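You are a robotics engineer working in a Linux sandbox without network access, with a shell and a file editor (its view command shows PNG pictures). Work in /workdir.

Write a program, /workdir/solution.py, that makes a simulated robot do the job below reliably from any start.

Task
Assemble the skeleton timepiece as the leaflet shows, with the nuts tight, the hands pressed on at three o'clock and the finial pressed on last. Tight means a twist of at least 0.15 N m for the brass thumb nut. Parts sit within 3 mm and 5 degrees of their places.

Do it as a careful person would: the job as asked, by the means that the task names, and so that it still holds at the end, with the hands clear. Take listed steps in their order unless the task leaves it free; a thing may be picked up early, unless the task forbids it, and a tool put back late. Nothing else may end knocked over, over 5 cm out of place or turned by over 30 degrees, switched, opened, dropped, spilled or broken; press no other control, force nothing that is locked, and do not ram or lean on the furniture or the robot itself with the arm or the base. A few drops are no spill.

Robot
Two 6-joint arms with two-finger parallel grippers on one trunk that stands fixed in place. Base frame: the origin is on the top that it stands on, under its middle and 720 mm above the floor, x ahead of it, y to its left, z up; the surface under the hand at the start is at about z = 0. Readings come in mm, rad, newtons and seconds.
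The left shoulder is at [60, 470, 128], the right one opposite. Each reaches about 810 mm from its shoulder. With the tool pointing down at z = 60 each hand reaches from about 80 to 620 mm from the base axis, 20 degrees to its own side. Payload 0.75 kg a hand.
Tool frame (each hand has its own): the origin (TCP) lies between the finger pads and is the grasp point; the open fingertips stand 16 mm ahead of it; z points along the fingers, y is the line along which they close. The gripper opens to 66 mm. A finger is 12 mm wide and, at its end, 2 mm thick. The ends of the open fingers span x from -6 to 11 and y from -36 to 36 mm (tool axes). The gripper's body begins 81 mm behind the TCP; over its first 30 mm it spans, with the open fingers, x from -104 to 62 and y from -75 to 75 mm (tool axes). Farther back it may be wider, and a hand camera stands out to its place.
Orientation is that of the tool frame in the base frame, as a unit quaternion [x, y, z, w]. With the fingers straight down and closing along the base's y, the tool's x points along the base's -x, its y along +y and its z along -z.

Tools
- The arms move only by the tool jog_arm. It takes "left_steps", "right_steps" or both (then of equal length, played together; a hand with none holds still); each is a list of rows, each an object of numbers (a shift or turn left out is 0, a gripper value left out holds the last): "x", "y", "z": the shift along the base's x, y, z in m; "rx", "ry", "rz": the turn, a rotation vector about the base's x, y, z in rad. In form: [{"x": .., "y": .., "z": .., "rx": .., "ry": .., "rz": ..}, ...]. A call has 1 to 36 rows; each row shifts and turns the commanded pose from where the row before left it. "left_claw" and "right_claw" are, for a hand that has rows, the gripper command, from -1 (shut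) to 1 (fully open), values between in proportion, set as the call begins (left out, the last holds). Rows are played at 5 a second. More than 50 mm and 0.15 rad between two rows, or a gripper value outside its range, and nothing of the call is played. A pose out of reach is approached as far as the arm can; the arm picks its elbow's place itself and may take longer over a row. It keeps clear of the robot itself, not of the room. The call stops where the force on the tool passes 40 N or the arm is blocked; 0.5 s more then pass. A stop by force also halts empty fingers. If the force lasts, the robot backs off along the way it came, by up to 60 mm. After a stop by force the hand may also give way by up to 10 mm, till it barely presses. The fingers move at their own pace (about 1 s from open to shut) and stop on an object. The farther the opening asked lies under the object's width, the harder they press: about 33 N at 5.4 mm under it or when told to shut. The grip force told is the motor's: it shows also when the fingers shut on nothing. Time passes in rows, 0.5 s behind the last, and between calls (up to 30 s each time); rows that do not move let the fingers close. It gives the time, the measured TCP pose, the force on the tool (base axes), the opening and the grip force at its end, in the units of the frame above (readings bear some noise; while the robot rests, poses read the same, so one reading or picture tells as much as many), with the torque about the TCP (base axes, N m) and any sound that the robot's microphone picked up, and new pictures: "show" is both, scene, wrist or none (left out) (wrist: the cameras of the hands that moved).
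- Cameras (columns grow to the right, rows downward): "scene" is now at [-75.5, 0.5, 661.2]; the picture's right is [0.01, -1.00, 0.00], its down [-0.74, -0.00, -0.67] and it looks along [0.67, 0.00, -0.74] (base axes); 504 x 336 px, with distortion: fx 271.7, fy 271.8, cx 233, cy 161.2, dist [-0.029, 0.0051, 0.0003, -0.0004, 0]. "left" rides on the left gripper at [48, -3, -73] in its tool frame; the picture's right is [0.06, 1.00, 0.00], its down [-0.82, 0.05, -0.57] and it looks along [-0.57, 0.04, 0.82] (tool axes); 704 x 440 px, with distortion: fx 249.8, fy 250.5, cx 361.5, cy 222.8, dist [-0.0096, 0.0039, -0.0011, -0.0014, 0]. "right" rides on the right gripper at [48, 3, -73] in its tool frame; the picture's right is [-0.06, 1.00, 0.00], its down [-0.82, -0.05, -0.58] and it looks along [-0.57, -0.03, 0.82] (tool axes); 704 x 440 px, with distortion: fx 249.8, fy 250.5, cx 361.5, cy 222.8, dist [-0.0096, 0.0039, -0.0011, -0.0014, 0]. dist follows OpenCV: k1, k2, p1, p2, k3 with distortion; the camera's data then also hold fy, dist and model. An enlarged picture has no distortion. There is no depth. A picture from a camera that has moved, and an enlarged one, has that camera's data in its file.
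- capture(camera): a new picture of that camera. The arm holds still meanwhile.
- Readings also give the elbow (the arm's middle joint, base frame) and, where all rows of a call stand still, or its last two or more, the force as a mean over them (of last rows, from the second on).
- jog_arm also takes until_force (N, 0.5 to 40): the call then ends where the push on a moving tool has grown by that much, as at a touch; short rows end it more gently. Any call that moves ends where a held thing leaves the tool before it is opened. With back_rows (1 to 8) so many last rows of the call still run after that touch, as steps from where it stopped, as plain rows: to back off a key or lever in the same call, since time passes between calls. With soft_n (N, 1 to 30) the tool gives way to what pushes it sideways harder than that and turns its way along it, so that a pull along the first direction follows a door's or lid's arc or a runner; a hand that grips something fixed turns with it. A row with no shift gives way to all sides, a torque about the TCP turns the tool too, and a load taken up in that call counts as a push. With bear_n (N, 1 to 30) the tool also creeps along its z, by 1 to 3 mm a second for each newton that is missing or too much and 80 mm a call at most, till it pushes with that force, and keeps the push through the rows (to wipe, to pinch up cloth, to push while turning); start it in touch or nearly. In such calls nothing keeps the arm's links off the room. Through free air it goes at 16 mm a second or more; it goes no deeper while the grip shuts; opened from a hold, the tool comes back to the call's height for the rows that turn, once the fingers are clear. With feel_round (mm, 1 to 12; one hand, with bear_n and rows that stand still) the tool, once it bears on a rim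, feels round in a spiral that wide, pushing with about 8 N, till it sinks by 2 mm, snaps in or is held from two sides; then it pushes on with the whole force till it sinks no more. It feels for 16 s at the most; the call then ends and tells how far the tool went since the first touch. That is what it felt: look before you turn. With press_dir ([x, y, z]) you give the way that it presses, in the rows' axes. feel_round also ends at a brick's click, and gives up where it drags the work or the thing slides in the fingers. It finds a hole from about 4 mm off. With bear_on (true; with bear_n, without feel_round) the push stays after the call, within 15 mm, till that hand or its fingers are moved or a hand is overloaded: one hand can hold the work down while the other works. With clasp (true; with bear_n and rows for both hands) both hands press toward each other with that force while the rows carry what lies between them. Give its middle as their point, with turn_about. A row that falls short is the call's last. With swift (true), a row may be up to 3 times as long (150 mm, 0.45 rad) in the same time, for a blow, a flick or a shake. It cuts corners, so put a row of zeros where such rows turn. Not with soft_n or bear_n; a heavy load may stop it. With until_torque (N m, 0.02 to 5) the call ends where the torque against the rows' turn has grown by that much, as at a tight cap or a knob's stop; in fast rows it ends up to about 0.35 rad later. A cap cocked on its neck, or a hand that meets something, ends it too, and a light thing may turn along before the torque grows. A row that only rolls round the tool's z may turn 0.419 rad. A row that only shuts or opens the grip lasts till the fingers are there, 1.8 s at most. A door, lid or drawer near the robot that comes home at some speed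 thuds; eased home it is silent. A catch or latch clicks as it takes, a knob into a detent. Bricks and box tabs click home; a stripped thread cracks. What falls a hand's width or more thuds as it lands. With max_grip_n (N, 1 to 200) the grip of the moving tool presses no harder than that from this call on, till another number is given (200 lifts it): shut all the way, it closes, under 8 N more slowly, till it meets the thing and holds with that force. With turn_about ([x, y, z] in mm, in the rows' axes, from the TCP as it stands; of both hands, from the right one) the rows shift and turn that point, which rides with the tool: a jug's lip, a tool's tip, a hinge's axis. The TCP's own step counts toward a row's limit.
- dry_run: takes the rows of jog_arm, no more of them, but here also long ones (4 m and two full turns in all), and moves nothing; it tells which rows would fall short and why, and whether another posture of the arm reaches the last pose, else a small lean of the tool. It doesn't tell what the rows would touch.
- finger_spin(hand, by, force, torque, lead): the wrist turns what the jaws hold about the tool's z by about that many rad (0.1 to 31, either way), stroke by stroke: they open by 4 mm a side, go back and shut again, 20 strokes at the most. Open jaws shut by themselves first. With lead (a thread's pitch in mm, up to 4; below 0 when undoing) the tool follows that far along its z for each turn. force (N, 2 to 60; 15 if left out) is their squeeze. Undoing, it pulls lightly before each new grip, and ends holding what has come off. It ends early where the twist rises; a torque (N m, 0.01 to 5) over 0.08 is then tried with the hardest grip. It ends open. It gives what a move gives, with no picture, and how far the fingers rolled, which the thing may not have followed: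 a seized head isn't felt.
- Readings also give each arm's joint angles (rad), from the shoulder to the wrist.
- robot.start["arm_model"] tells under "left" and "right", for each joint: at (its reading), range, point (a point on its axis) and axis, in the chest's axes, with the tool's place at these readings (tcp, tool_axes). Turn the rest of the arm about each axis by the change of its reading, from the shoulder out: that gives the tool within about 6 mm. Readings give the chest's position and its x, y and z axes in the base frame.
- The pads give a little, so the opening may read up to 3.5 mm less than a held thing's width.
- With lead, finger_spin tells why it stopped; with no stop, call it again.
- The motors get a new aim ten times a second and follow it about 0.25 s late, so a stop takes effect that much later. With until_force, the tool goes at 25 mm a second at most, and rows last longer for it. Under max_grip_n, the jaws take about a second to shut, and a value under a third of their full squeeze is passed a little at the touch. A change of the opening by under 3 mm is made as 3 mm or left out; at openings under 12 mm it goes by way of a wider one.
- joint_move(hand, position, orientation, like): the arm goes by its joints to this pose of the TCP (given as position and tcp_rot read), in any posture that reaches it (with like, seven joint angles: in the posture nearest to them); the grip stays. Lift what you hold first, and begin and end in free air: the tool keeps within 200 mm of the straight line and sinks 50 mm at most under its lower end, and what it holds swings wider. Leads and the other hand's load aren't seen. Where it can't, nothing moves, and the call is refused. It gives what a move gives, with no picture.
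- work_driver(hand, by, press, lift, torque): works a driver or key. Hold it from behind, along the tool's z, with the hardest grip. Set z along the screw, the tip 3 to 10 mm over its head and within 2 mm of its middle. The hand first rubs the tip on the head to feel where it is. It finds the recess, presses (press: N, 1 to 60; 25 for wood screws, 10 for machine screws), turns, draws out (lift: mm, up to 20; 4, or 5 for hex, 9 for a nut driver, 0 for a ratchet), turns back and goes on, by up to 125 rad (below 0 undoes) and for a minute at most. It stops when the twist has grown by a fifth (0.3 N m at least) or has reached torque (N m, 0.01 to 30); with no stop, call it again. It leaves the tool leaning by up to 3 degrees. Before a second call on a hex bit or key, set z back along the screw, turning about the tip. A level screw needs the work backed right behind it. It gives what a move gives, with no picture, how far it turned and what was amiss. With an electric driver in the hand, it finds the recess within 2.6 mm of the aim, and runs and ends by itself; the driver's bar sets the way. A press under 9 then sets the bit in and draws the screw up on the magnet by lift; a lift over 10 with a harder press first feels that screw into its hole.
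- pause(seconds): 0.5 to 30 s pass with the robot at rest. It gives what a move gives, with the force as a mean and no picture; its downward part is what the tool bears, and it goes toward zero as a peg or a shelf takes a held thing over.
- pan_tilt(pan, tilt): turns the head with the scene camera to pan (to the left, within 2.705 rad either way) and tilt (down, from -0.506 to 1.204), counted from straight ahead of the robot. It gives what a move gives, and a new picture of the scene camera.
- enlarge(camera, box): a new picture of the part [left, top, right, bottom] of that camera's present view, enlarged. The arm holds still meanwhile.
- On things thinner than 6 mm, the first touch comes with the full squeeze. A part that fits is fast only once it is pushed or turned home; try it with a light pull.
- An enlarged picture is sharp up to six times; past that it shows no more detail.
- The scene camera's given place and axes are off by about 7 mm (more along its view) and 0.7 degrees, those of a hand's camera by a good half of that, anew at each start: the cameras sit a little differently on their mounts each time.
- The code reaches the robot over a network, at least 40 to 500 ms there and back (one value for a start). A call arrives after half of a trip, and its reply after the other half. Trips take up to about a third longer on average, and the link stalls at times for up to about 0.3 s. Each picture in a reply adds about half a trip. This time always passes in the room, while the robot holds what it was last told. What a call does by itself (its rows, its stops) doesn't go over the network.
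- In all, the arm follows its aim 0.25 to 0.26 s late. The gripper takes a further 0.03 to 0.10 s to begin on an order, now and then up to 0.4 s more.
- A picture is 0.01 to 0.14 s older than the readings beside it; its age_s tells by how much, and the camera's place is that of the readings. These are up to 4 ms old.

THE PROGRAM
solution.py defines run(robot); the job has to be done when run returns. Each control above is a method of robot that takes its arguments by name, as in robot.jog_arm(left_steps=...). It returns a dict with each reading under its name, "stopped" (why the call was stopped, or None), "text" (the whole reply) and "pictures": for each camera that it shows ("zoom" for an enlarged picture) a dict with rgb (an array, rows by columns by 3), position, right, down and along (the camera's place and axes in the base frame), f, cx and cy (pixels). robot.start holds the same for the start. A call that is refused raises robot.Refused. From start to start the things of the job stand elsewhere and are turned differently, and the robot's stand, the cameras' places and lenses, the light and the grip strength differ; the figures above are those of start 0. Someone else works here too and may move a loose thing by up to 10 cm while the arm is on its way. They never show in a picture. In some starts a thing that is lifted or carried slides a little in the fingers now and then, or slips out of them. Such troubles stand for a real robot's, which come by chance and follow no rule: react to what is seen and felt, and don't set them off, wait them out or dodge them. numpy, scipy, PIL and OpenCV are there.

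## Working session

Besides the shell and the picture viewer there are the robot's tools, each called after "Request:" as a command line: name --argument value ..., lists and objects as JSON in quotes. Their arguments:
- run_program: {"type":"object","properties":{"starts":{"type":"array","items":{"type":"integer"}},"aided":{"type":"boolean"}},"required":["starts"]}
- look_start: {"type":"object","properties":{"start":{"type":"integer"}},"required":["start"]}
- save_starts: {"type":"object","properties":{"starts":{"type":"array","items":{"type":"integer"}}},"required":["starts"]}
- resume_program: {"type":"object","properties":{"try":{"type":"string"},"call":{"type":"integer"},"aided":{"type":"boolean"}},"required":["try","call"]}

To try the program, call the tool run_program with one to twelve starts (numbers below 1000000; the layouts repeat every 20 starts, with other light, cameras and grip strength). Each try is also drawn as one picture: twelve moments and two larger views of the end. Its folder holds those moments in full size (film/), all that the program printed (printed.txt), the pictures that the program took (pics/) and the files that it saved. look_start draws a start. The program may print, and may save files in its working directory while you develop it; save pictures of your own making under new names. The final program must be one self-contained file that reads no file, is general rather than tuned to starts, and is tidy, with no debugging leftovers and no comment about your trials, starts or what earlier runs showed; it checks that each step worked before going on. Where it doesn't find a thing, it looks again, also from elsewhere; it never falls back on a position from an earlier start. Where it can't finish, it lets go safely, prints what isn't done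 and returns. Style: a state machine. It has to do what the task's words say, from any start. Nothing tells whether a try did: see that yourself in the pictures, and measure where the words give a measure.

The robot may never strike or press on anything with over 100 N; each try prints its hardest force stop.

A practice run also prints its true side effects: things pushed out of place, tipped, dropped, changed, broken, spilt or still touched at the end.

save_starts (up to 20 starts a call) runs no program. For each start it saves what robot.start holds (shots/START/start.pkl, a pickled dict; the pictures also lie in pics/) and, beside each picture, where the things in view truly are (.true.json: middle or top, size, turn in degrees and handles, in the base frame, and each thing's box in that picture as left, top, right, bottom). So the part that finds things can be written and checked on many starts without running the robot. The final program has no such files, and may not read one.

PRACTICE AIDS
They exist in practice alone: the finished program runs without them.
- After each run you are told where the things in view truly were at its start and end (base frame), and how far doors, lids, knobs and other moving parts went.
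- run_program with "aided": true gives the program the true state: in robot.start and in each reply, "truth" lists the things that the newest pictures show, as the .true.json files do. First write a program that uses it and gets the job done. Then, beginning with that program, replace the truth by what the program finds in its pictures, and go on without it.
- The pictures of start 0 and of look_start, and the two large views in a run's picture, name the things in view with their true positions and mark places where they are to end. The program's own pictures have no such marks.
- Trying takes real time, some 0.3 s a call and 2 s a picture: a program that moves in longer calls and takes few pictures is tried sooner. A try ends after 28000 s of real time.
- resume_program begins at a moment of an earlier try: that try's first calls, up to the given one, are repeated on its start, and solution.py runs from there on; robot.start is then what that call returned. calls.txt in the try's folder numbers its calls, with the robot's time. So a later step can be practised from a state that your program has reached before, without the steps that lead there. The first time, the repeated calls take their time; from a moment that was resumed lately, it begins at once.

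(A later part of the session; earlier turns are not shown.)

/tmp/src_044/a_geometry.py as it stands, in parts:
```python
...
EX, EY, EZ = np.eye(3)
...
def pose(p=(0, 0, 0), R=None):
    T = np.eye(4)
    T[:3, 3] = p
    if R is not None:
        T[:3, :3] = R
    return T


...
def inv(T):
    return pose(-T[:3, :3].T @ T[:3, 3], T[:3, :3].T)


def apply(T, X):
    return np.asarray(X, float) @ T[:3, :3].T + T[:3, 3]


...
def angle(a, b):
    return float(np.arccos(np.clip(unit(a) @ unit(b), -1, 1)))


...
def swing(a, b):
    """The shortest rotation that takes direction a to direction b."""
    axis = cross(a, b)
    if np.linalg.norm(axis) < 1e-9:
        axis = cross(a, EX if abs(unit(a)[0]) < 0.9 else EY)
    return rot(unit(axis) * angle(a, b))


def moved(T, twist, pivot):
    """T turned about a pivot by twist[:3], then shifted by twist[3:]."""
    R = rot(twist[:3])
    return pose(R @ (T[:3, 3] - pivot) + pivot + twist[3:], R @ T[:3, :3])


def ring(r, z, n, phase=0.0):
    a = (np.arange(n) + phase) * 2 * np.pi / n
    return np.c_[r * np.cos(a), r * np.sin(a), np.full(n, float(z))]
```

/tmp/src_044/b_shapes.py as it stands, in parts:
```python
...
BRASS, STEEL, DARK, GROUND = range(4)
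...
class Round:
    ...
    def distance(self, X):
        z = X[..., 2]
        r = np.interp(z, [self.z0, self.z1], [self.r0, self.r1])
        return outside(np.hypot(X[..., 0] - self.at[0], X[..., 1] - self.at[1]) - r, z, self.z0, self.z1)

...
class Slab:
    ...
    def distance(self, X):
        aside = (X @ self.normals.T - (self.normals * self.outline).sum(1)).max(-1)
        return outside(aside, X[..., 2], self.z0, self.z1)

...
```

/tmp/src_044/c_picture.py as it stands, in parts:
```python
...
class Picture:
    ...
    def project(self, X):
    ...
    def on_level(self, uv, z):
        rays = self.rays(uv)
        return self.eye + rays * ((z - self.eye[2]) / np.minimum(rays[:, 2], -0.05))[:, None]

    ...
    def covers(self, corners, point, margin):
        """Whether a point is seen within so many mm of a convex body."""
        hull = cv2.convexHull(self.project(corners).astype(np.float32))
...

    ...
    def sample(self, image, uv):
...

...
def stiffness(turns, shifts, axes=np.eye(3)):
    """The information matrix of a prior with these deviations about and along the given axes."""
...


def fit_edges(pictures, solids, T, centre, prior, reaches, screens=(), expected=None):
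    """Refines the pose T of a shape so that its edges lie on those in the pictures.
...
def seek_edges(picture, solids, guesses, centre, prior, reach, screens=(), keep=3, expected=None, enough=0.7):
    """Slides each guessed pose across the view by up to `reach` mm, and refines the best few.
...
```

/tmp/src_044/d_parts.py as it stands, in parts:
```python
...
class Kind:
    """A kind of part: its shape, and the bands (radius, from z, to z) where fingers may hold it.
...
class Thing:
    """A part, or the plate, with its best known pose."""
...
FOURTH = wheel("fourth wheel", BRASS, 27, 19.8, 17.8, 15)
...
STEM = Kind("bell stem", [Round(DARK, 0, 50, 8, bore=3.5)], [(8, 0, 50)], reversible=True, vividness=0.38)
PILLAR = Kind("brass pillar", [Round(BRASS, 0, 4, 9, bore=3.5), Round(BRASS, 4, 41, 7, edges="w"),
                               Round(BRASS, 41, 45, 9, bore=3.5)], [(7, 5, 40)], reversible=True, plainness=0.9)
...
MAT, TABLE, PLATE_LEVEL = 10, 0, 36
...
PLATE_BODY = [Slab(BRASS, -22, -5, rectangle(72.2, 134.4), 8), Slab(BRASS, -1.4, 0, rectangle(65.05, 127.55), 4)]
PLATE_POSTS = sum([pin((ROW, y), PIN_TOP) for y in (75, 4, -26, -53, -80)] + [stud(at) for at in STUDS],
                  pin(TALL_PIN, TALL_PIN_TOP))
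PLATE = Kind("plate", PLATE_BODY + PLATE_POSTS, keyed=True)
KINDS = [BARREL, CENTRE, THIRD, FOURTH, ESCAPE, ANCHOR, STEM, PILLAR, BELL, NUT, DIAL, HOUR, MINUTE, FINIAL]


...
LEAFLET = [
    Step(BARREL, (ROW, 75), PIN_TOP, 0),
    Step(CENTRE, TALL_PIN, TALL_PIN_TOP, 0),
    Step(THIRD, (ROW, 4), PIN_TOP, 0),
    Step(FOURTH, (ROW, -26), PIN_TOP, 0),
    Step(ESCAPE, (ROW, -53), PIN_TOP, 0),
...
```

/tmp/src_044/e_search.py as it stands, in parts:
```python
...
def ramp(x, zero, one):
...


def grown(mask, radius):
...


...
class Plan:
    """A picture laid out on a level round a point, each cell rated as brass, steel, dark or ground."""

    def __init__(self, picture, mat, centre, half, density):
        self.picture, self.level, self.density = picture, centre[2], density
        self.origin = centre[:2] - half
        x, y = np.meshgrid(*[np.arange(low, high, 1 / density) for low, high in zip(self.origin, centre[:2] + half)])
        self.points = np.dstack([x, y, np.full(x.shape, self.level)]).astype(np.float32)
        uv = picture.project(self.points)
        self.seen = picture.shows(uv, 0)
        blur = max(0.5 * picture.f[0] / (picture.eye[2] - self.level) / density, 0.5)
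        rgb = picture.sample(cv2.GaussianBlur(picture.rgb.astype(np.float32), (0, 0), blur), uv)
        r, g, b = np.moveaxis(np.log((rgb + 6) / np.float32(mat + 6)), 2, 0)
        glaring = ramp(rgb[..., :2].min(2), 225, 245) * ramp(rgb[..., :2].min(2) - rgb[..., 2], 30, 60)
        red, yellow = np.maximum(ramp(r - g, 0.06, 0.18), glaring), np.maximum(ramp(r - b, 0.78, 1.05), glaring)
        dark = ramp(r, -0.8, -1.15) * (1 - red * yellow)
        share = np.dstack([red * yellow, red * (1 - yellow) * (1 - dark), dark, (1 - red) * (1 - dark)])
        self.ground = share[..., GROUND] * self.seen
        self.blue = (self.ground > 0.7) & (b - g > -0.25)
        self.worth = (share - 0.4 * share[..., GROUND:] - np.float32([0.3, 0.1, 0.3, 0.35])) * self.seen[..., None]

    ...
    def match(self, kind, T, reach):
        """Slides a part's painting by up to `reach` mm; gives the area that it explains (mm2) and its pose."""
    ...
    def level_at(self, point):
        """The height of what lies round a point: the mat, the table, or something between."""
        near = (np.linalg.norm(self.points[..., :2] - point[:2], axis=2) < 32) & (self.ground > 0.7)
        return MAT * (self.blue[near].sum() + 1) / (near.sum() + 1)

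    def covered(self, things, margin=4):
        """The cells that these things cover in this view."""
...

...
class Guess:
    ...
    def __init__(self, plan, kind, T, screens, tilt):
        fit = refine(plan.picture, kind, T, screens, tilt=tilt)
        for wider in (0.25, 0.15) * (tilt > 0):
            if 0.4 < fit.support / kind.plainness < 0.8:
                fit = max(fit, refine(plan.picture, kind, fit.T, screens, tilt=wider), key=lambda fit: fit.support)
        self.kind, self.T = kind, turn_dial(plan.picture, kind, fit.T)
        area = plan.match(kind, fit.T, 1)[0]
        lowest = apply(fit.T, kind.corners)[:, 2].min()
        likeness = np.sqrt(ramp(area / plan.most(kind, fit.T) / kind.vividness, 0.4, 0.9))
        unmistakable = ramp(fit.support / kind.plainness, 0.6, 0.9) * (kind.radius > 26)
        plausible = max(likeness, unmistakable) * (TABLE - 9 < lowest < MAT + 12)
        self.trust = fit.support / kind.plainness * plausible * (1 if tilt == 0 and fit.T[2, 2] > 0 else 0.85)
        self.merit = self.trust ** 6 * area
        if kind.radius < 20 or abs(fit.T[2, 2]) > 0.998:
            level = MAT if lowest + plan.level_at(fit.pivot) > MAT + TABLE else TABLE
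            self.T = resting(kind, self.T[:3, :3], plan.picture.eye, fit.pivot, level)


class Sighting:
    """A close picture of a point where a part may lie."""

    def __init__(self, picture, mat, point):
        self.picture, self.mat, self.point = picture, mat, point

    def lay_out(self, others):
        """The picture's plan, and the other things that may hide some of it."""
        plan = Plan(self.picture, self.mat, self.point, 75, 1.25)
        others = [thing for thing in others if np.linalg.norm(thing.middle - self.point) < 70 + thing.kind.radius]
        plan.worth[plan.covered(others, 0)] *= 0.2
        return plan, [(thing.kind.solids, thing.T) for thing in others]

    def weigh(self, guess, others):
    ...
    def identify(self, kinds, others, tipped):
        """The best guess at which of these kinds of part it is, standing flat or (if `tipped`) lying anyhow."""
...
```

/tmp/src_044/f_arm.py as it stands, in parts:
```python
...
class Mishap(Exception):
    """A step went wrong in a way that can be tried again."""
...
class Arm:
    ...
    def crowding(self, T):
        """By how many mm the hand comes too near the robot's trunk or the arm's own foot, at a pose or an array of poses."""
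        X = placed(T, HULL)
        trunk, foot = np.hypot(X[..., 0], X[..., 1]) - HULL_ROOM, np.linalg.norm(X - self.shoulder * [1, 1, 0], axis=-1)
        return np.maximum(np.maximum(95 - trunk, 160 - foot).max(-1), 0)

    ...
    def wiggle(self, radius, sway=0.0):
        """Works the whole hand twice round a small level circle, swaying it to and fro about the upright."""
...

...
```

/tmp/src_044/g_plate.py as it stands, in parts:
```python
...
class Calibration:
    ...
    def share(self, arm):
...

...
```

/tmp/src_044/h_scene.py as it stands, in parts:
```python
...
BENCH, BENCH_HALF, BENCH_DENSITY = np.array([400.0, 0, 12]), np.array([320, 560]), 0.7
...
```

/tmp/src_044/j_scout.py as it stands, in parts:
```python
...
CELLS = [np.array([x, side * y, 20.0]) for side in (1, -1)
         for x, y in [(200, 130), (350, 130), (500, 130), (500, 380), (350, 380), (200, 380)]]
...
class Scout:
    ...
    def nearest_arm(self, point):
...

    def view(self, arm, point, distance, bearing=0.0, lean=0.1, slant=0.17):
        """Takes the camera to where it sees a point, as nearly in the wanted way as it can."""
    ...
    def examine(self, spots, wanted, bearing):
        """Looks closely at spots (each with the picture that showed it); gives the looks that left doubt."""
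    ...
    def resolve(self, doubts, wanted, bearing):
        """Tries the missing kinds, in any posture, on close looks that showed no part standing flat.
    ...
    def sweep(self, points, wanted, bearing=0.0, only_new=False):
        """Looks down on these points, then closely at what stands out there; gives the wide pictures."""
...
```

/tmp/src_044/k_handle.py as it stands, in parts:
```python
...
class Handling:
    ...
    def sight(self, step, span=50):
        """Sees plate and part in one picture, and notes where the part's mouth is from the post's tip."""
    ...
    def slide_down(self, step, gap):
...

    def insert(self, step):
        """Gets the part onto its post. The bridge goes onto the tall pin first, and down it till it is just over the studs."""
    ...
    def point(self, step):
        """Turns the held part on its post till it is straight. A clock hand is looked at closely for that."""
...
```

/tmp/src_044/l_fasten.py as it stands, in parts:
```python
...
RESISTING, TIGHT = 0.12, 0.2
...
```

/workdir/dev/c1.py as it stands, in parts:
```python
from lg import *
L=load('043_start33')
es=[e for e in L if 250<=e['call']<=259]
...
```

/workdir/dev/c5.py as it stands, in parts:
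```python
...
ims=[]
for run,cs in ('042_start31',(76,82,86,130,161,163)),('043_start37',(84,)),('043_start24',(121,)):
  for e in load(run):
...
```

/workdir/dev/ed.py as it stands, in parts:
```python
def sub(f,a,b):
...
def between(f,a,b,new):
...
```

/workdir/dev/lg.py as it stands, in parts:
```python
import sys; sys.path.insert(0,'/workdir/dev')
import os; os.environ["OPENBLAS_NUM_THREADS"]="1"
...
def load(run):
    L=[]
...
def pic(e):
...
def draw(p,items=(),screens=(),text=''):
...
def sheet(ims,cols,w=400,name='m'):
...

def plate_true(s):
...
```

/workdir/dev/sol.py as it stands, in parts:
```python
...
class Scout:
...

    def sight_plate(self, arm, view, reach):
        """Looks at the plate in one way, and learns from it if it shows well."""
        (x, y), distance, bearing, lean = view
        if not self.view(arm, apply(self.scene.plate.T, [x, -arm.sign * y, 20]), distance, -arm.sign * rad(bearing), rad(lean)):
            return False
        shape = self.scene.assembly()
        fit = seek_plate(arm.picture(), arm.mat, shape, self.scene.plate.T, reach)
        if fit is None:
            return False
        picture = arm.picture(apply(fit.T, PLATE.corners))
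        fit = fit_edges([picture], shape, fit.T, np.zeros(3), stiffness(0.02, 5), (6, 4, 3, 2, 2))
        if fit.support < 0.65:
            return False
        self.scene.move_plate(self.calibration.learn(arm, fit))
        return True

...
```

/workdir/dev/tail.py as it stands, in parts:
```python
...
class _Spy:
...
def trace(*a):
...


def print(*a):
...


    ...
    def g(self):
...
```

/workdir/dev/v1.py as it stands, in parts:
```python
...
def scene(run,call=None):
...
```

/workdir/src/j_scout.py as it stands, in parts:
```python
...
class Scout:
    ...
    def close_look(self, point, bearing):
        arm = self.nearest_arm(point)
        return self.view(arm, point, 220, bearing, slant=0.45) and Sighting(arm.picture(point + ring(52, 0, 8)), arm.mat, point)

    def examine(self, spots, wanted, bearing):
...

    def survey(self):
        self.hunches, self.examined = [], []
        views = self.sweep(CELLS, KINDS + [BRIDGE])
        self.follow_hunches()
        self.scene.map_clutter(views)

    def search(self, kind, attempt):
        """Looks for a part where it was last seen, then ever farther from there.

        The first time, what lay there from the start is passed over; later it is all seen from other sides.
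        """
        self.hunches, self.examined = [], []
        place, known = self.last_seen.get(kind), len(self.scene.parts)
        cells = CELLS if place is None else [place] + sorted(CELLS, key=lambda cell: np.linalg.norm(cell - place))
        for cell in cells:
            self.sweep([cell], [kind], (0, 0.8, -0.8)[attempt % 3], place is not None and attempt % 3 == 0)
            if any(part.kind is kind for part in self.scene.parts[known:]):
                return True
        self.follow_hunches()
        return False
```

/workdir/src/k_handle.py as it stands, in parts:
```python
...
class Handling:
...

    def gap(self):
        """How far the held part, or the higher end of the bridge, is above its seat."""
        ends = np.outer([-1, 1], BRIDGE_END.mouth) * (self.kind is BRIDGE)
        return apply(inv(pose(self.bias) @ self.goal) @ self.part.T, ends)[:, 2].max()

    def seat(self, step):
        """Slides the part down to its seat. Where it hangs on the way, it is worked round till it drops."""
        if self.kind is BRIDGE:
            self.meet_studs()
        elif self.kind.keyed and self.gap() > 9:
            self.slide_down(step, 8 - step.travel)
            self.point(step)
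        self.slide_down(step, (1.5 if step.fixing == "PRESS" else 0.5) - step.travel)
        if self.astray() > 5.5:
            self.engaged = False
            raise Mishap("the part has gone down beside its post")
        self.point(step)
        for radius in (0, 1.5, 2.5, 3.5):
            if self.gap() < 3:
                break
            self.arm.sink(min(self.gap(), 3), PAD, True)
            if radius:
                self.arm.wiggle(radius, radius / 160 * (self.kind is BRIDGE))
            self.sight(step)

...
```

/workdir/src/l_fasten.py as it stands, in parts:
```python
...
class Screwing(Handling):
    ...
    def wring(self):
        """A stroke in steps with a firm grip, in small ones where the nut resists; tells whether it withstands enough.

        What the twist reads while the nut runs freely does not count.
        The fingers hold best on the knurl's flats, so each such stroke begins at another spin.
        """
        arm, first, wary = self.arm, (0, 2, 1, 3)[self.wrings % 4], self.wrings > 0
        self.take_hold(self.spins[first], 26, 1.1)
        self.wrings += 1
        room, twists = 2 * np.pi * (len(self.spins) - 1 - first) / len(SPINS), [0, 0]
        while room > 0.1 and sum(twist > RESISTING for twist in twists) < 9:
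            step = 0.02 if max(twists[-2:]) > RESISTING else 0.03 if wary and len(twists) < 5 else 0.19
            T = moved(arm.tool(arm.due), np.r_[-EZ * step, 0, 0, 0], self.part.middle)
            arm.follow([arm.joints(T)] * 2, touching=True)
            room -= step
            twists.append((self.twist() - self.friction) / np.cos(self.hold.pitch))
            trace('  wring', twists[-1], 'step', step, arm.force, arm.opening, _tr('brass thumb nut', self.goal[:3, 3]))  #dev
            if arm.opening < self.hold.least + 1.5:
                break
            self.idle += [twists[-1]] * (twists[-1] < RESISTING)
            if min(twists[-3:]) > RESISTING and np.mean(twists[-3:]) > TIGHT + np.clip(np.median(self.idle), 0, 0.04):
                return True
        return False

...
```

```bash
cd /workdir && sed -n 1,62p src/c_picture.py; grep -n "def swing" -A8 src/*.py; cat dev/ed.py; cat > /tmp/e1.py <<'E'
import sys; sys.path.insert(0,'/workdir/dev')
from ed import *
sub('l_fasten.py','''            self.idle += [twists[-1]] * (twists[-1] < RESISTING)
            if min''','''            if twists[-1] < RESISTING:
                self.idle.append(twists[-1])
            if min''')
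sub('f_arm.py','''        return np.maximum(np.maximum(95 - trunk, 160 - foot).max(-1), 0)''','''        wrist = np.linalg.norm(X[..., -2, :] - self.shoulder, axis=-1)
        return np.maximum(np.maximum(95 - trunk, 160 - foot).max(-1), np.maximum(190 - wrist, 0))''')
sub('f_arm.py',"the robot's trunk or the arm's own foot, at","the robot's trunk or the arm's own base, at")
sub('k_handle.py','''    def gap(self):''','''    def pass_thread(self, step):
        """Works the part over the step at the foot of a stud's thread."""
        for radius in (0, 1.5, 2.5, 3.5):
            if radius:
                self.arm.wiggle(radius)
                self.sight(step)
            else:
                self.slide_down(step, -19)
            if self.offset[2] < -13:
                return
        raise Mishap("the part hangs on its stud")

    def gap(self):''')
sub('k_handle.py','''        elif self.kind.keyed and self.gap() > 9:''','''        elif self.kind in (STEM, PILLAR) and self.offset[2] > -13:
            self.pass_thread(step)
        elif self.kind.keyed and self.gap() > 9:''')
# on-plate search
sub('d_parts.py','''PLATE = Kind("plate", PLATE_BODY + PLATE_POSTS, keyed=True)
''','''PLATE = Kind("plate", PLATE_BODY + PLATE_POSTS, keyed=True)
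SHEET, POSTS = Kind("sheet", PLATE_BODY[1:]), Kind("posts", PLATE_POSTS)
''')
sub('e_search.py','''    """A picture laid out on a level round a point, each cell rated as brass, steel, dark or ground."""

    def __init__(self, picture, mat, centre, half, density):
        self.picture, self.level, self.density = picture, centre[2], density
''','''    """A picture laid out on a level round a point, each cell rated as brass, steel, dark or ground.

    The ground is the table and the mat or, given the plate's pose, its sheet, whose yellow is deeper than any part's.
    """

    def __init__(self, picture, mat, centre, half, density, plate=None):
        self.picture, self.level, self.density = picture, centre[2], density
        self.floors = (TABLE, MAT) if plate is None else (PLATE_LEVEL, PLATE_LEVEL)
''')
sub('e_search.py','''        self.ground = share[..., GROUND] * self.seen
''','''        if plate is not None:
            self.seen &= self.covered([Thing(SHEET, plate)], 0)
            bare = ramp(g - b - np.median((g - b)[self.seen | ~self.seen.any()]), -0.42, -0.22)[..., None]
            share += bare * (np.float32([0, 0, 0, 1]) - share)
        self.ground = share[..., GROUND] * self.seen
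''')
sub('e_search.py','''        return MAT * (self.blue[near].sum() + 1) / (near.sum() + 1)''','''        return np.interp((self.blue[near].sum() + 1) / (near.sum() + 1), (0, 1), self.floors)''')
sub('e_search.py','''        lowest = apply(fit.T, kind.corners)[:, 2].min()
        likeness''','''        lowest, (low, high) = apply(fit.T, kind.corners)[:, 2].min(), plan.floors
        likeness''')
sub('e_search.py','(TABLE - 9 < lowest < MAT + 12)','(low - 9 < lowest < high + 12)')
sub('e_search.py','level = MAT if lowest + plan.level_at(fit.pivot) > MAT + TABLE else TABLE','level = high if lowest + plan.level_at(fit.pivot) > low + high else low')
sub('e_search.py','''    """A close picture of a point where a part may lie."""

    def __init__(self, picture, mat, point):
        self.picture, self.mat, self.point = picture, mat, point
''','''    """A close picture of a point where a part may lie: on the bench or, given its pose, on the plate."""

    def __init__(self, picture, mat, point, plate=None):
        self.picture, self.mat, self.point, self.plate = picture, mat, point, plate
''')
sub('e_search.py','''        plan = Plan(self.picture, self.mat, self.point, 75, 1.25)
''','''        plan = Plan(self.picture, self.mat, self.point, 75, 1.25, self.plate)
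        others = others if self.plate is None else [Thing(POSTS, self.plate)] + others[1:]
''')
sub('j_scout.py','''        arm = self.nearest_arm(point)
        return self.view(arm, point, 220, bearing, slant=0.45) and Sighting(arm.picture(point + ring(52, 0, 8)), arm.mat, point)
''','''        arm, plate = self.nearest_arm(point), self.scene.plate.T
        plate = plate if SHEET.distance(apply(inv(plate), [*point[:2], PLATE_LEVEL])[None]) < 1 and point[2] > PLATE_LEVEL else None
        return self.view(arm, point, 220, bearing, slant=0.45) and Sighting(arm.picture(point + ring(52, 0, 8)), arm.mat, point, plate)
''')
sub('j_scout.py','''    def survey(self):''','''    def sweep_plate(self, wanted, bearing):
        """Looks for what has fallen on the plate."""
        plate = self.scene.plate.T
        arm = self.nearest_arm(plate[:3, 3])
        if self.view(arm, plate[:3, 3], 290, bearing):
            picture = arm.picture(apply(plate, PLATE.corners))
            plan = Plan(picture, arm.mat, plate[:3, 3], 150, BENCH_DENSITY, plate)
            spots = islice(plan.spots([Thing(POSTS, plate)] + self.scene.parts, 385), 3)
            spots = [(picture, picture.on_level(picture.project(spot), PLATE_LEVEL + 12)[0]) for spot, _ in spots]
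            self.resolve(self.examine(spots, wanted, bearing), wanted, bearing)

    def survey(self):''')
sub('j_scout.py','''        place, known = self.last_seen.get(kind), len(self.scene.parts)
        cells = CELLS if place is None else [place] + sorted(CELLS, key=lambda cell: np.linalg.norm(cell - place))
        for cell in cells:
            self.sweep([cell], [kind], (0, 0.8, -0.8)[attempt % 3], place is not None and attempt % 3 == 0)
''','''        place, known, bearing = self.last_seen.get(kind), len(self.scene.parts), (0, 0.8, -0.8)[attempt % 3]
        cells = CELLS + [plate := self.scene.plate.middle]
        for cell in cells if place is None else [place] + sorted(cells, key=lambda cell: np.linalg.norm(cell - place)):
            if cell is plate:
                self.sweep_plate([kind], bearing)
            else:
                self.sweep([cell], [kind], bearing, place is not None and attempt % 3 == 0)
''')
E
python /tmp/e1.py; grep -n "^from\|^import" src/a_geometry.py; grep -n "def distance" -A8 src/b_shapes.py | head -50
```

```text
# ---------------------------------------------------------------- pictures

class Picture:
    """A picture with its lens and the best known pose of its camera."""

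    def __init__(self, data, camera):
        self.rgb = np.asarray(data["rgb"])
        self.camera = camera
        self.f = np.array([data["f"], data.get("fy", data["f"])], float)
        self.centre = np.array([data["cx"], data["cy"]], float)
        self.dist = data.get("dist")
        self.size = np.array(self.rgb.shape[1::-1])
        self.blocked = np.zeros(self.rgb.shape[:2], np.uint8)
        self.slopes = {}

    @cached_property
    def tone(self):
        return cv2.GaussianBlur(np.sqrt(self.rgb.astype(np.float32) + 12) * 20, (0, 0), 0.9)

    @property
    def eye(self):
        return self.camera[:3, 3]

    def project(self, X):
        X = (np.asarray(X, float) - self.eye) @ self.camera[:3, :3]
        depth = np.maximum(X[..., 2], 1.0)
        x, y = X[..., 0] / depth, X[..., 1] / depth
        if self.dist is not None:
            k1, k2, p1, p2 = self.dist[:4]
            r = np.minimum(x * x + y * y, 4.0)
            k = 1 + k1 * r + k2 * r * r
            x, y = x * k + 2 * p1 * x * y + p2 * (r + 2 * x * x), y * k + p1 * (r + 2 * y * y) + 2 * p2 * x * y
        return np.stack([x, y], -1) * self.f + self.centre

    def rays(self, uv):
        xy = (np.atleast_2d(uv).astype(float) - self.centre) / self.f
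        if self.dist is not None:
            xy = cv2.undistortPoints(xy[:, None], np.eye(3), np.array(self.dist, float))[:, 0]
        return unit(np.c_[xy, np.ones(len(xy))] @ self.camera[:3, :3].T)

    def on_level(self, uv, z):
        rays = self.rays(uv)
        return self.eye + rays * ((z - self.eye[2]) / np.minimum(rays[:, 2], -0.05))[:, None]

    def scale(self, point):
        """Pixels per mm at a point."""
        return self.f[0] / max((point - self.eye) @ self.camera[:3, 2], 10.0)

    def shows(self, uv, border=3):
        inside = ((uv > border) & (uv < self.size - 1 - border)).all(-1)
        index = np.clip(np.round(uv), 0, self.size - 1).astype(int)
        return inside & (self.blocked[index[..., 1], index[..., 0]] == 0)

    def covers(self, corners, point, margin):
        """Whether a point is seen within so many mm of a convex body."""
        hull = cv2.convexHull(self.project(corners).astype(np.float32))
        return cv2.pointPolygonTest(hull, tuple(self.project(point)), True) > -margin * self.scale(point)

    def block(self, corners):
        """Leaves out the part of the picture that a convex body covers."""
        hull = cv2.convexHull(np.clip(self.project(corners), -2e4, 2e4).astype(np.int32))
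        cv2.fillConvexPoly(self.blocked, hull, 1)
src/a_geometry.py:85:def swing(a, b):
src/a_geometry.py-86-    """The shortest rotation that takes direction a to direction b."""
src/a_geometry.py-87-    axis = cross(a, b)
src/a_geometry.py-88-    if np.linalg.norm(axis) < 1e-9:
src/a_geometry.py-89-        axis = cross(a, EX if abs(unit(a)[0]) < 0.9 else EY)
src/a_geometry.py-90-    return rot(unit(axis) * angle(a, b))
src/a_geometry.py-91-
src/a_geometry.py-92-
src/a_geometry.py-93-def moved(T, twist, pivot):
def sub(f,a,b):
    f='/workdir/src/'+f; s=open(f).read(); assert s.count(a)==1,(f,a,s.count(a)); open(f,'w').write(s.replace(a,b))
def between(f,a,b,new):
    f='/workdir/src/'+f; s=open(f).read(); i=s.index(a); j=s.index(b,i+1) if b else len(s); open(f,'w').write(s[:i]+new+s[j:])
6:from contextlib import suppress
7:from enum import Enum, auto
8:from functools import cached_property, lru_cache
9:from itertools import product
11:import cv2
12:import numpy as np
13:from scipy.spatial.transform import Rotation
57:    def distance(self, X):
58-        z = X[..., 2]
59-        r = np.interp(z, [self.z0, self.z1], [self.r0, self.r1])
60-        return outside(np.hypot(X[..., 0] - self.at[0], X[..., 1] - self.at[1]) - r, z, self.z0, self.z1)
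61-
62-    def corners(self):
63-        return np.vstack([ring(self.r0, self.z0, 20), ring(self.r1, self.z1, 20)]) + self.at
64-
65-
--
103:    def distance(self, X):
104-        aside = (X @ self.normals.T - (self.normals * self.outline).sum(1)).max(-1)
105-        return outside(aside, X[..., 2], self.z0, self.z1)
106-
107-    def corners(self):
108-        return np.vstack([self.outline + EZ * self.z0, self.outline + EZ * self.z1])
109-
110-
111-class Lines:
```

```bash
cd /workdir && cat > /tmp/e2.py <<'E'
import sys; sys.path.insert(0,'/workdir/dev')
from ed import *
sub('a_geometry.py','from itertools import product','from itertools import islice, product')
between('a_geometry.py','def swing(a, b):','def moved(','')
sub('e_search.py','''            self.seen &= self.covered([Thing(SHEET, plate)], 0)
            bare = ramp(g - b - np.median((g - b)[self.seen | ~self.seen.any()]), -0.42, -0.22)[..., None]
            share += bare * (np.float32([0, 0, 0, 1]) - share)
''','''            sheet = self.covered([Thing(SHEET, plate)], 0)
            bare = ramp(g - b - np.median((g - b)[sheet]), -0.42, -0.22)
            share += bare[..., None] * (np.float32([0, 0, 0, 1]) - share)
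            self.seen &= sheet
''')
E
python /tmp/e2.py; python dev/build.py; cd dev; cat > c7.py <<'E'
from lg import *
ims=[]
for run,lo,hi in [('044_start44',260,270),('044_start35',470,480),('044_start34',0,30),('044_start52',0,12),('044_start57',0,12),('043_start33',0,12),('043_start24',400,900),('044_start38',0,12),('044_start39',0,12)]:
    n=0
    for e in load(run):
        if lo<=e['call']<=hi and e['tag']=='sight_plate' and e['data'].get('dist') is None and n<2:
            p=pic(e); plate=plate_true(int(run.split('start')[1]))
            fit=seek_edges(p,PLATE.solids,[pose(d*EZ)@plate for d in (-10,0,10)],np.zeros(3),stiffness(0.05,15),20)
            fit=fit_edges([p],PLATE.solids,fit.T,np.zeros(3),stiffness(0.05,15),(6,4,3,2))
            if fit.support<.5: continue
            p.camera=plate@inv(fit.T)@p.camera; n+=1
            mat=np.array(e.get('mat',[85.,120,150]))
            plan=Plan(p,mat,plate[:3,3],np.array([80,140]),1.25,plate)
            w=plan.worth; cls=np.float32([[0,200,255],[200,200,200],[160,0,0],[0,80,0]])
            share=np.clip(w+np.float32([0.3,0.1,0.3,0.35])+0.4*plan.ground[...,None],0,1)*plan.seen[...,None]
            a=np.clip(share@cls,0,255).astype(np.uint8); b=p.sample(p.rgb,p.project(plan.points))[...,::-1].astype(np.uint8)
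            im=np.vstack([b.transpose(1,0,2),a.transpose(1,0,2)]).copy(); cv2.putText(im,run[-7:]+' %d'%e['call'],(3,15),0,.5,(0,255,255),1); ims.append(im)
sheet(ims,5,350)
E
python c7.py; grep -n "mat" tail.py | head
```

```text
68:                     tool=self.tool(), opening=self.opening, mat=self.mat, mount=self.mount, errors=self.errors.copy(), blocked=cv2.imencode('.png', p.blocked)[1], truth=_state['last'].get('truth'), X=X))
163:        [print(l) for l in _tb.format_exc().splitlines()[-7:]]
```

View /workdir/view/m.png

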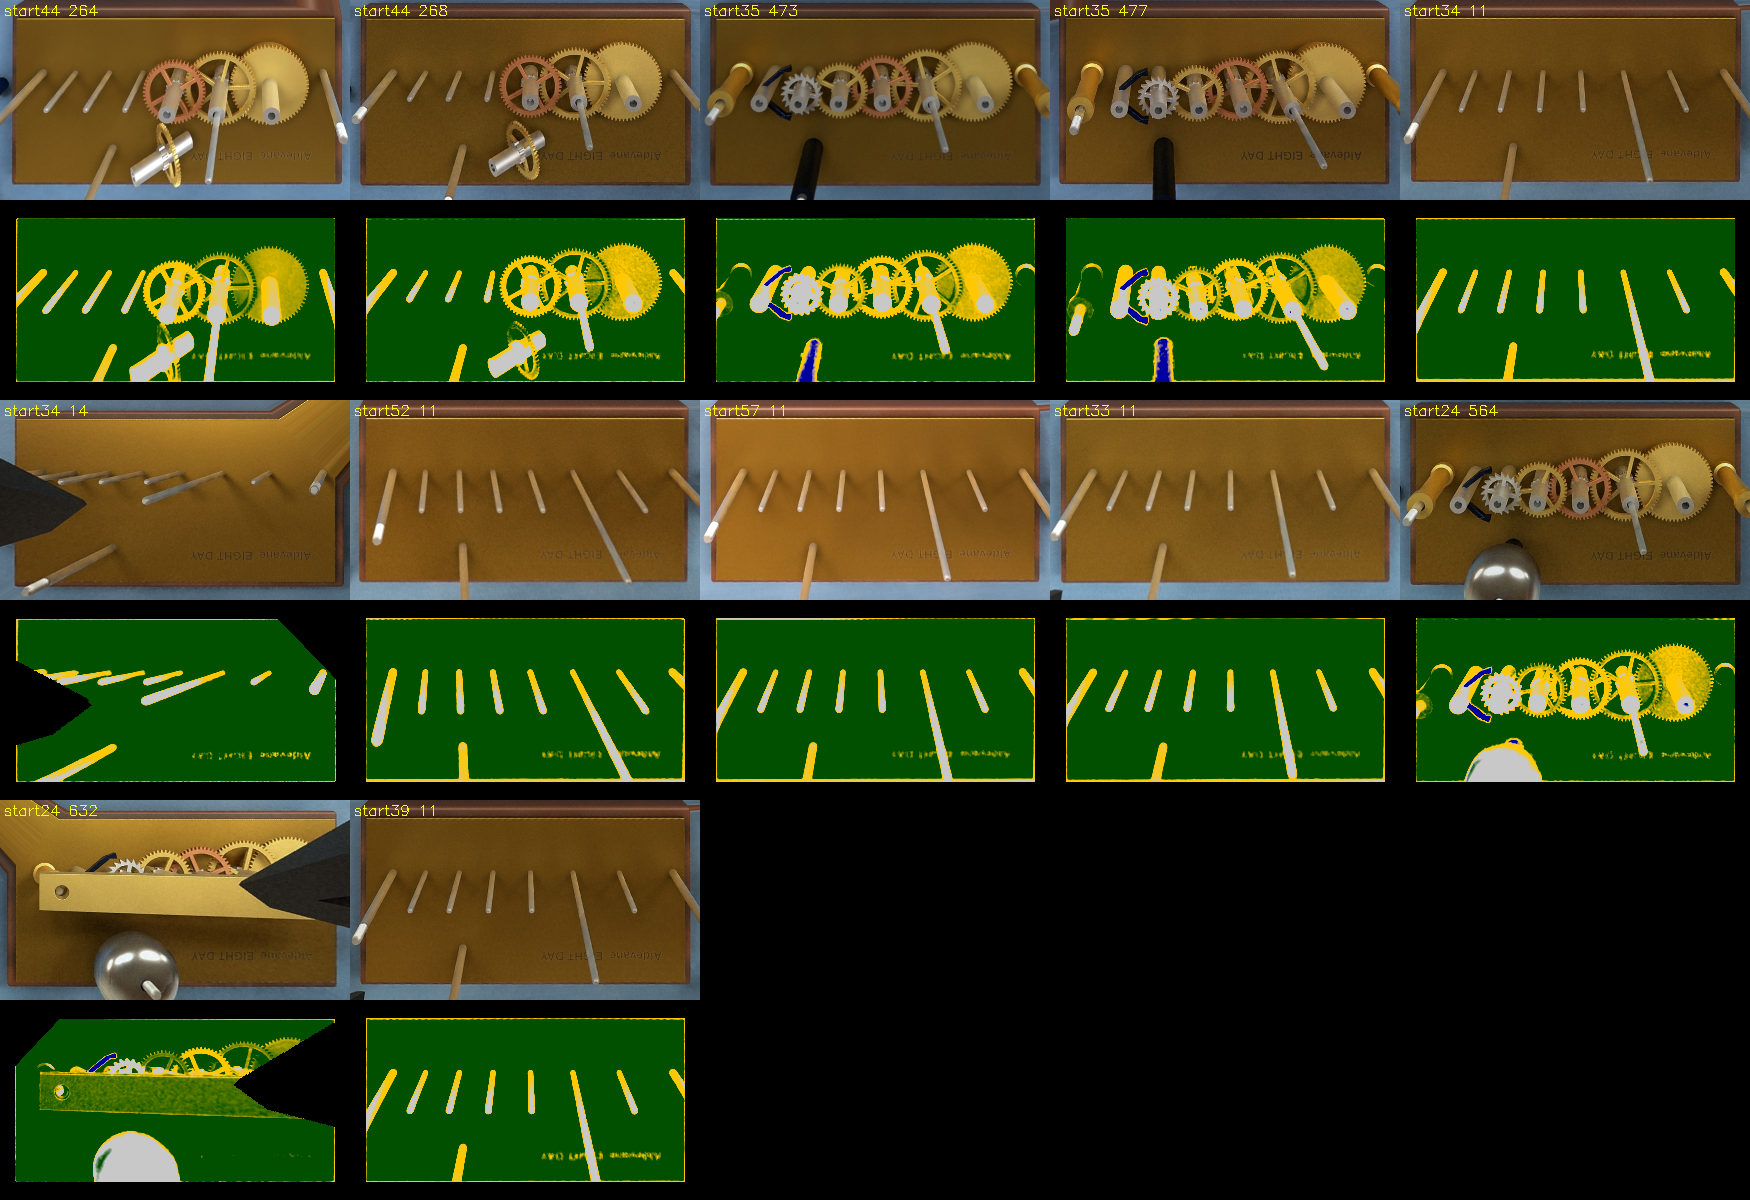

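```bash
cd /workdir && cat > /tmp/e2.py <<'E'
import sys; sys.path.insert(0,'/workdir/dev')
from ed import *
sub('e_search.py','''            sheet = self.covered([Thing(SHEET, plate)], 0)
            bare = ramp(g - b - np.median((g - b)[sheet]), -0.42, -0.22)
''','''            sheet = ~grown(~self.covered([Thing(SHEET, plate)], 0), 3 * density)
            bare = ramp(g - b - np.median((g - b)[sheet]), -0.4, -0.2) * ramp(g - np.median(g[sheet]), 0.45, 0.27)
''')
sub('e_search.py',"its sheet, whose yellow is deeper than any part's.","its sheet, which is of a deep, dull yellow.")
E
python /tmp/e2.py; python dev/build.py; cd dev; python c7.py; cp ../view/m.png ../view/m1.png; cat > c8.py <<'E'
from lg import *
ims=[]
plate=plate_true(44)
parts=[Thing(s.kind,plate@s.seat) for s in LEAFLET[:3]]
for e in load('044_start44'):
    if e['call'] in (264,268):
        p=pic(e)
        for off in (0,1):
            if off:
                fit=seek_edges(p,PLATE.solids,[pose(d*EZ)@plate for d in (-10,0,10)],np.zeros(3),stiffness(0.05,15),20); print('plate',fit.support,fit.T[:3,3])
                p.camera=plate@inv(fit.T)@p.camera
            plan=Plan(p,e['mat'],plate[:3,3],150,BENCH_DENSITY,plate)
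            spots=list(islice(plan.spots([Thing(POSTS,plate)]+parts,385),3)); print(spots)
            pt=p.on_level(p.project(spots[0][0]),PLATE_LEVEL+12)[0]
            print('accounted',[p.covers(apply(t.T,t.kind.corners),pt,4) for t in parts])
            t=time.time(); g=Sighting(p,e['mat'],pt,plate).identify([FOURTH],[Thing(PLATE,plate)]+parts,True)
            print(g.trust,apply(g.T,FOURTH.centre),np.degrees(angle(g.T[:3,2],EZ)),time.time()-t,[(x['centre'],x['tilt']) for x in e['truth'] if 'fourth' in x['name']])
            ims.append(draw(p,[(FOURTH.solids,g.T)]))
sheet(ims,2,704)
E
python c8.py
```

```text
[(array([466.57, -67.14,  36.  ]), 0.9550073742866516), (array([453.71, -47.14,  36.  ]), 0.9494751691818237)]
accounted [np.False_, np.False_, np.False_]
0.6815919297533686 [442.64 -55.04  57.08] 127.52637286777323 1.8432235717773438 [([447.0, -55.0, 54.0], 128)]
plate 0.6531051119948106 [415.47 -50.41  36.86]
[(array([468.  , -67.14,  36.  ]), 0.9522538185119629), (array([455.14, -47.14,  36.  ]), 0.9534692168235779)]
accounted [np.False_, np.False_, np.False_]
0.6576073008595249 [443.53 -54.62  58.32] 120.58559478785878 2.057344675064087 [([447.0, -55.0, 54.0], 128)]
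[(array([458.  , -55.71,  36.  ]), 0.9844623804092407), (array([469.43, -75.71,  36.  ]), 0.750370979309082), (array([443.71, -37.14,  36.  ]), 0.6919331550598145)]
accounted [np.False_, np.False_, np.False_]
0.7996185699097418 [443.53 -55.11  54.37] 127.35820544443574 1.9474892616271973 [([447.0, -55.0, 54.0], 128)]
plate 0.726673221598648 [414.84 -49.93  35.76]
[(array([460.86, -55.71,  36.  ]), 0.9868617057800293), (array([472.29, -75.71,  36.  ]), 0.7854918837547302), (array([446.57, -37.14,  36.  ]), 0.6377148628234863)]
accounted [np.False_, np.False_, np.False_]
0.800616046946753 [446.96 -55.33  54.19] 127.40185810527345 1.8887534141540527 [([447.0, -55.0, 54.0], 128)]
```

View /workdir/view/m1.png

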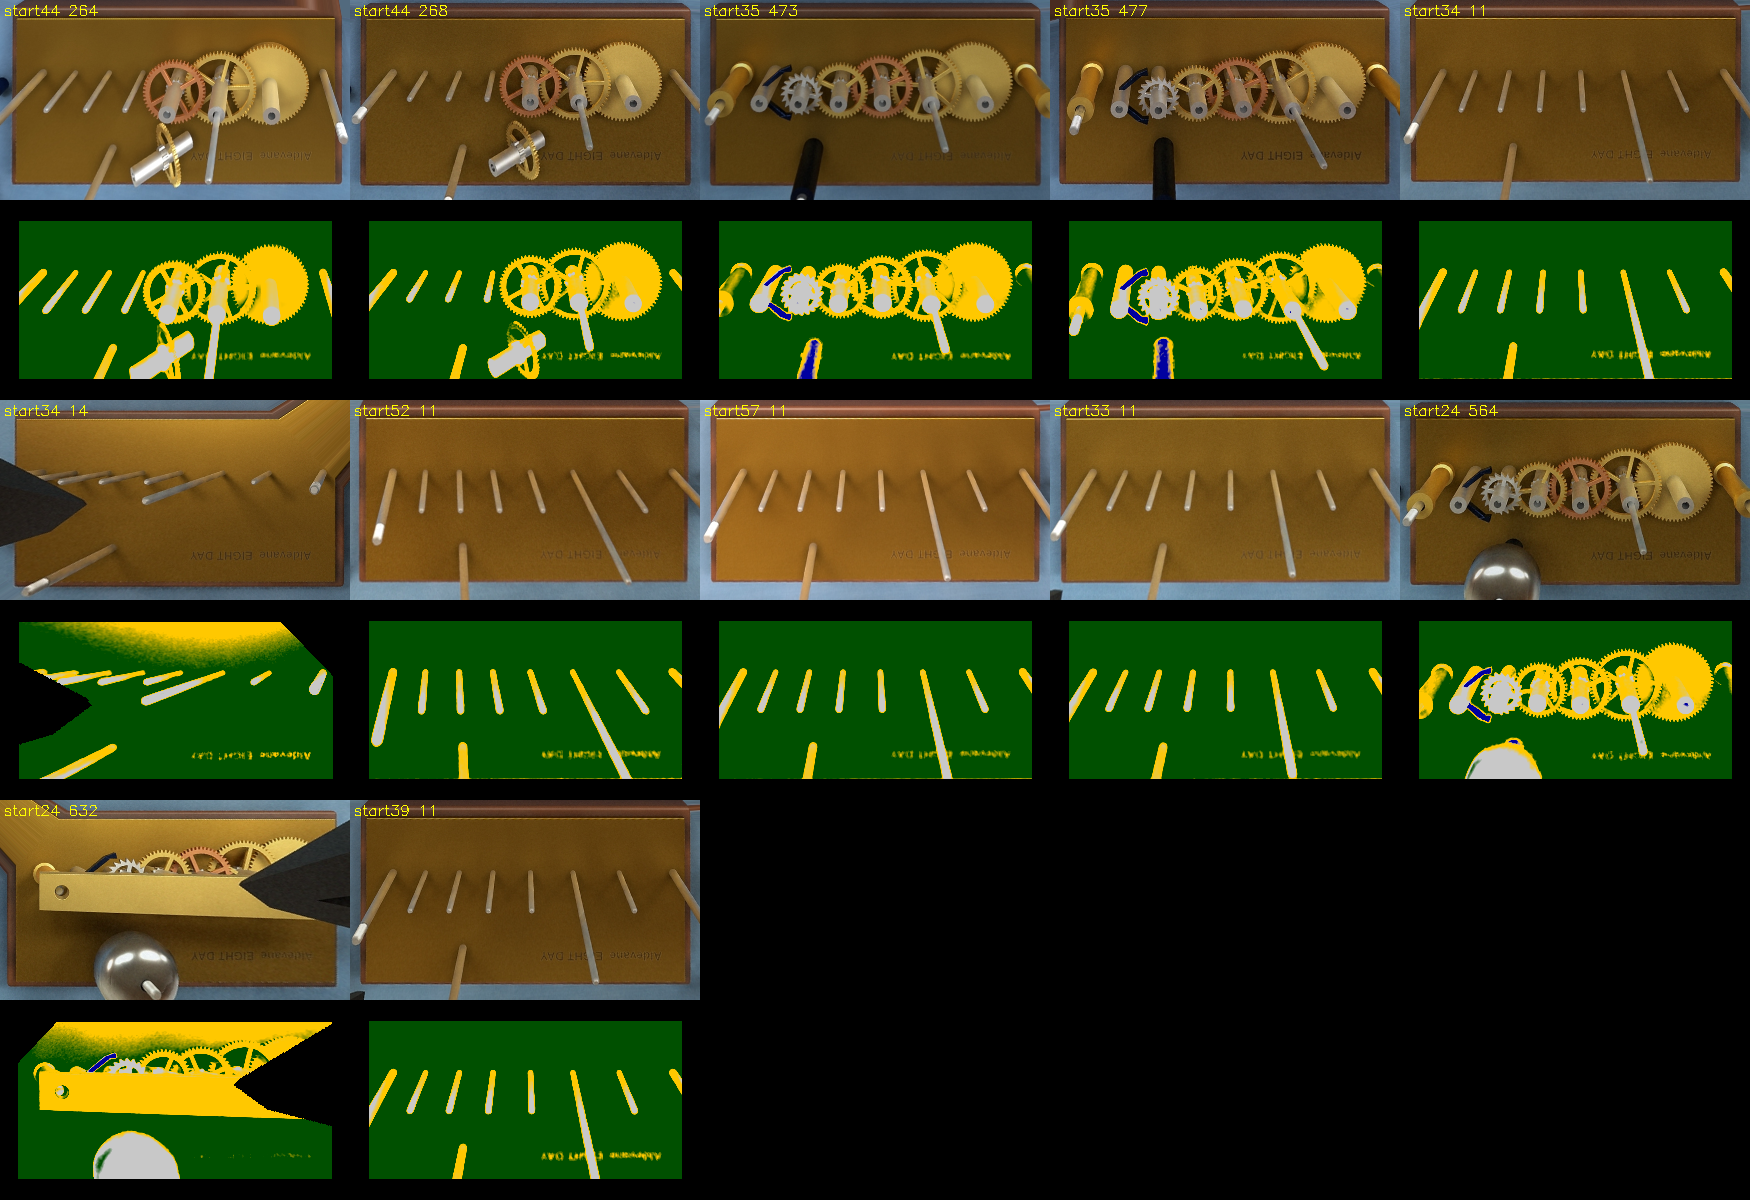

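```bash
cd /workdir && cat > dev/s1.py <<'E'
"""s1.py RUNNO: calls per step and events"""
import sys,glob,re
for d in sorted(glob.glob(f'/workdir/runs/{sys.argv[1]}_start*'),key=lambda d:int(d.split('start')[1])):
    L=[l for l in open(d+'/trace.txt') if l.startswith('#')]
    steps=[]; 
    for l in L:
        n=int(re.match(r'#(\d+)',l)[1]); w=l.split()
        if w[1]=='==': steps.append([w[2][:4]+('' if 'final' in l else '~'),n,''])
        elif steps:
            steps[-1][2]+={'blocked;':'b','stir':'s','!!':'!','slid':'d','tamp':'T','strokes':'/','hunch':'h'}.get(w[1],'')
    end=n
    print(d.split('/')[-1],' '.join(f"{s[0]}{(t[1] if t else end)-s[1]}{s[2]}" for s,t in zip(steps,steps[1:]+[None])))
E
python dev/s1.py 044; for s in 34 35 38 39 52 53 57; do echo "-- $s"; awk '/== bridge/{f=1} /== brass thumb/{f=0} f' runs/044_start$s/trace.txt | grep -E "offset|check|!!" | tail -7 | cut -c1-100 | sed 's/ tilt//' | tr '\n' ';' | cut -c1-620; echo; done
```

```text
044_start34 main18!! main10! main36 cent38s thir33 four27s esca29 pall27 bell33 bras32 bras~20 bras32 stee31s brid50 bras126!bsbsbs/!!!!!!!!
044_start35 main32 cent32 thir40 four38 esca34 pall35 bell41s bras34 bras69sb!! stee40 brid51 bras~21 bras95bs/!!!!!!!!
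044_start38 main44sb cent39s thir43 four29s esca28 pall39 bell46 bras30 bras~14! bras~14! bras~19 bras33 stee39 brid40s bras97b/!!!!!!!!
044_start39 main39 cent53sbsb thir28 four28 esca35 pall39 bell32 bras28 bras~19 bras30 stee28 brid46 bras87!bs/!!!!!!!!
044_start44 main29! cent33 thir34 four319!!!!!
044_start52 main29 cent34s thir30 four26 esca27 pall36! bell33 bras25 bras~19 bras32 stee37 brid37s bras~20 bras100!bs/!!!!!!!!
044_start53 main31 cent29s thir29 four26 esca32 pall34! bell34 bras33 bras~19d bras26 stee28 brid50s bras99!b/!!!!!!!!
044_start57 main35 cent37d thir17!! thir30 four45s esca34 pall38 bell18!! bell33 bras33 bras~19 bras29 stee36 brid43 bras90b/!!!!!!!!
-- 34
#524 offset [-1. -0.5 5.5] [0.9 -0.4 -0.2] [0.9 -2. -3.2];#526 offset [-0.6 -0.4 5.3] [0.9 -0.4 -0.2] [6.7 -9.6 -0.5];#528 offset [0.1 -0.1 -7. ] [1.8 0.1 -0. ] [-1.8 1.5 -1.3];#530 offset [0.3 0.3 -41.8] [-2. -0.2 0.1] [10.9 -13.8 -1.1];#532 offset [0.3 0.5 -41.9] [-2. -0.1 0.1] [-3.8 2.3 1.6];#535 offset [0.6 1.2 -44.7] [-0. 0.2 0. ] [11.7 -13.7 0.6];#541 check 0.94 [0.2 0.5 -0.1] [0.1 1.3 0.3] [([396.0, 7.0, 85.0], -90.0, 0)];

-- 35
#567 offset [0.3 0.4 -9.9] [1.7 2.1 0.4] [-10.1 13.1 -6.6];#569 offset [-0.8 0.9 3.2] [0.5 0.2 0.1] [11.6 -15.9 -1.9];#571 offset [-0.8 0.6 3.3] [0.4 0.2 0.1] [-1.7 2.2 -5.5];#573 offset [-0.1 0.2 4.8] [0.1 -0.2 -0.2] [-3.6 3.8 -5.6];#575 offset [-0.9 0.8 -9.5] [1.1 0.6 -0.2] [-9.1 11.8 -4.4];#577 offset [0.5 -0.4 -44.4] [0.1 0.2 0.1] [10.6 -14. 0.2];#583 check 0.92 [0.1 -0.4 -0.1] [-0. 1.3 0.1] [([396.0, 55.0, 85.0], -90.0, 0)];

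-- 38
#568 offset [-0. -0.6 6.3] [-0.2 -0.2 -0.1] [1.5 -2.6 -4.9];#570 offset [-0.2 -1.5 -0. ] [1. 0. -0.4] [-4.9 5.6 0.5];#572 offset [-1.8 0.1 -6.4] [6.4 0.4 -0.7] [-4.1 7.1 -3.6];#574 offset [-0.2 0.6 5.3] [0. 0.4 0.4] [8.5 -13. -2.7];#576 offset [-1. 1.6 -7.9] [1.5 0.7 0.1] [-6.1 9.7 -4.8];#578 offset [-0.2 -0.2 -44.4] [-0. -0.1 -0.2] [8.1 -11.2 -2.2];#584 check 0.85 [-0.8 -1. 0.6] [-0.3 1.5 -0.6] [([346.0, 5.0, 85.0], -90.0, 0)];

-- 39
#523 offset [-0.1 0.7 -11.3] [2.3 0.7 -0.3] [-9.3 10.7 -4.2];#525 offset [0.4 0.5 1.8] [0.4 0.5 0.4] [13.4 -17.4 -1.6];#527 offset [-0.1 -0.1 -4.2] [0.4 0.8 0.3] [-2.8 2.9 -1. ];#529 offset [0.5 0.9 -39.3] [1.7 -0. -0. ] [10.7 -15.5 -0.3];#531 offset [0.6 0.2 -39.3] [1.9 -0. -0.2] [-7.7 9.4 -1.3];#534 offset [0.6 0.3 -44.5] [0. 0.2 -0.2] [12.1 -16.1 1.2];#540 check 0.93 [0.2 -0.3 0.1] [0.1 1.4 -0.2] [([397.0, 6.0, 85.0], -90.0, 0)];

-- 52
#494 offset [0. 0.3 4.4] [0.3 0.5 0.3] [12.7 -13. -0.2];#496 offset [-0.8 1.5 -4.9] [1.6 1.4 0.2] [-8.7 10.1 -5.7];#498 offset [-1.6 0.2 -8.2] [2. 1.9 0.1] [-8. 9.5 -4.9];#500 offset [0.3 -0.5 9.3] [-0.2 -0.3 0. ] [13. -14.7 -1.6];#502 offset [-1. 1. -10.7] [1.4 0.8 -0.1] [-6.6 8.1 -4.1];#504 offset [0. -0.2 -42.9] [-0. 0. 0.] [12.4 -14.2 -4.1];#510 check 0.88 [-1. 0.5 0.3] [-0. 1.3 0.2] [([396.0, 56.0, 85.0], -90.0, 0)];

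-- 53
#507 offset [0.5 -0.1 -9.1] [0.9 0.9 -0.1] [-5.6 7.8 -3.7];#509 offset [0.7 -0.1 -39.1] [1.6 -0.6 -0.1] [10.1 -13.6 1.3];#511 offset [0.7 -0. -39.3] [1.9 -0.8 -0.1] [-7.1 10.7 0.9];#514 offset [0.8 -0. -39.3] [2. -0.8 -0.1] [9.2 -10.3 3.8];#517 offset [0.8 0. -39.3] [1.9 -0.5 -0.1] [7.7 -9.3 5. ];#520 offset [0.3 -0.2 -44.6] [-0.1 -0.5 -0.2] [8.8 -10.2 4.8];#526 check 0.93 [-0.1 -0.6 0.1] [-0.1 1.4 -0.2] [([396.0, 5.0, 85.0], -90.0, 0)];

-- 57
#567 offset [-1.5 -0.6 4.9] [0.8 1.4 -0.1] [-10.3 12.6 -6.1];#569 offset [-0.1 0.1 7.7] [0.6 1.2 0. ] [2.2 -2.7 -6.4];#571 offset [-1.1 1.1 -10.1] [2.3 2.1 0. ] [-12.3 15.5 -6.3];#573 offset [-0.6 0. 4.7] [-0.1 0.1 -0.2] [14. -16.8 -0.7];#575 offset [-0.3 1.1 -8.4] [0.9 0.9 0.1] [-6.7 9.6 -3. ];#577 offset [0.5 0.4 -44.1] [0.2 -0.2 -0.1] [13.3 -17.1 -2.5];#583 check 0.91 [-0.6 0.5 -0.1] [0.1 1.2 0.1] [([396.0, 7.0, 85.0], -90.0, 0)];
```

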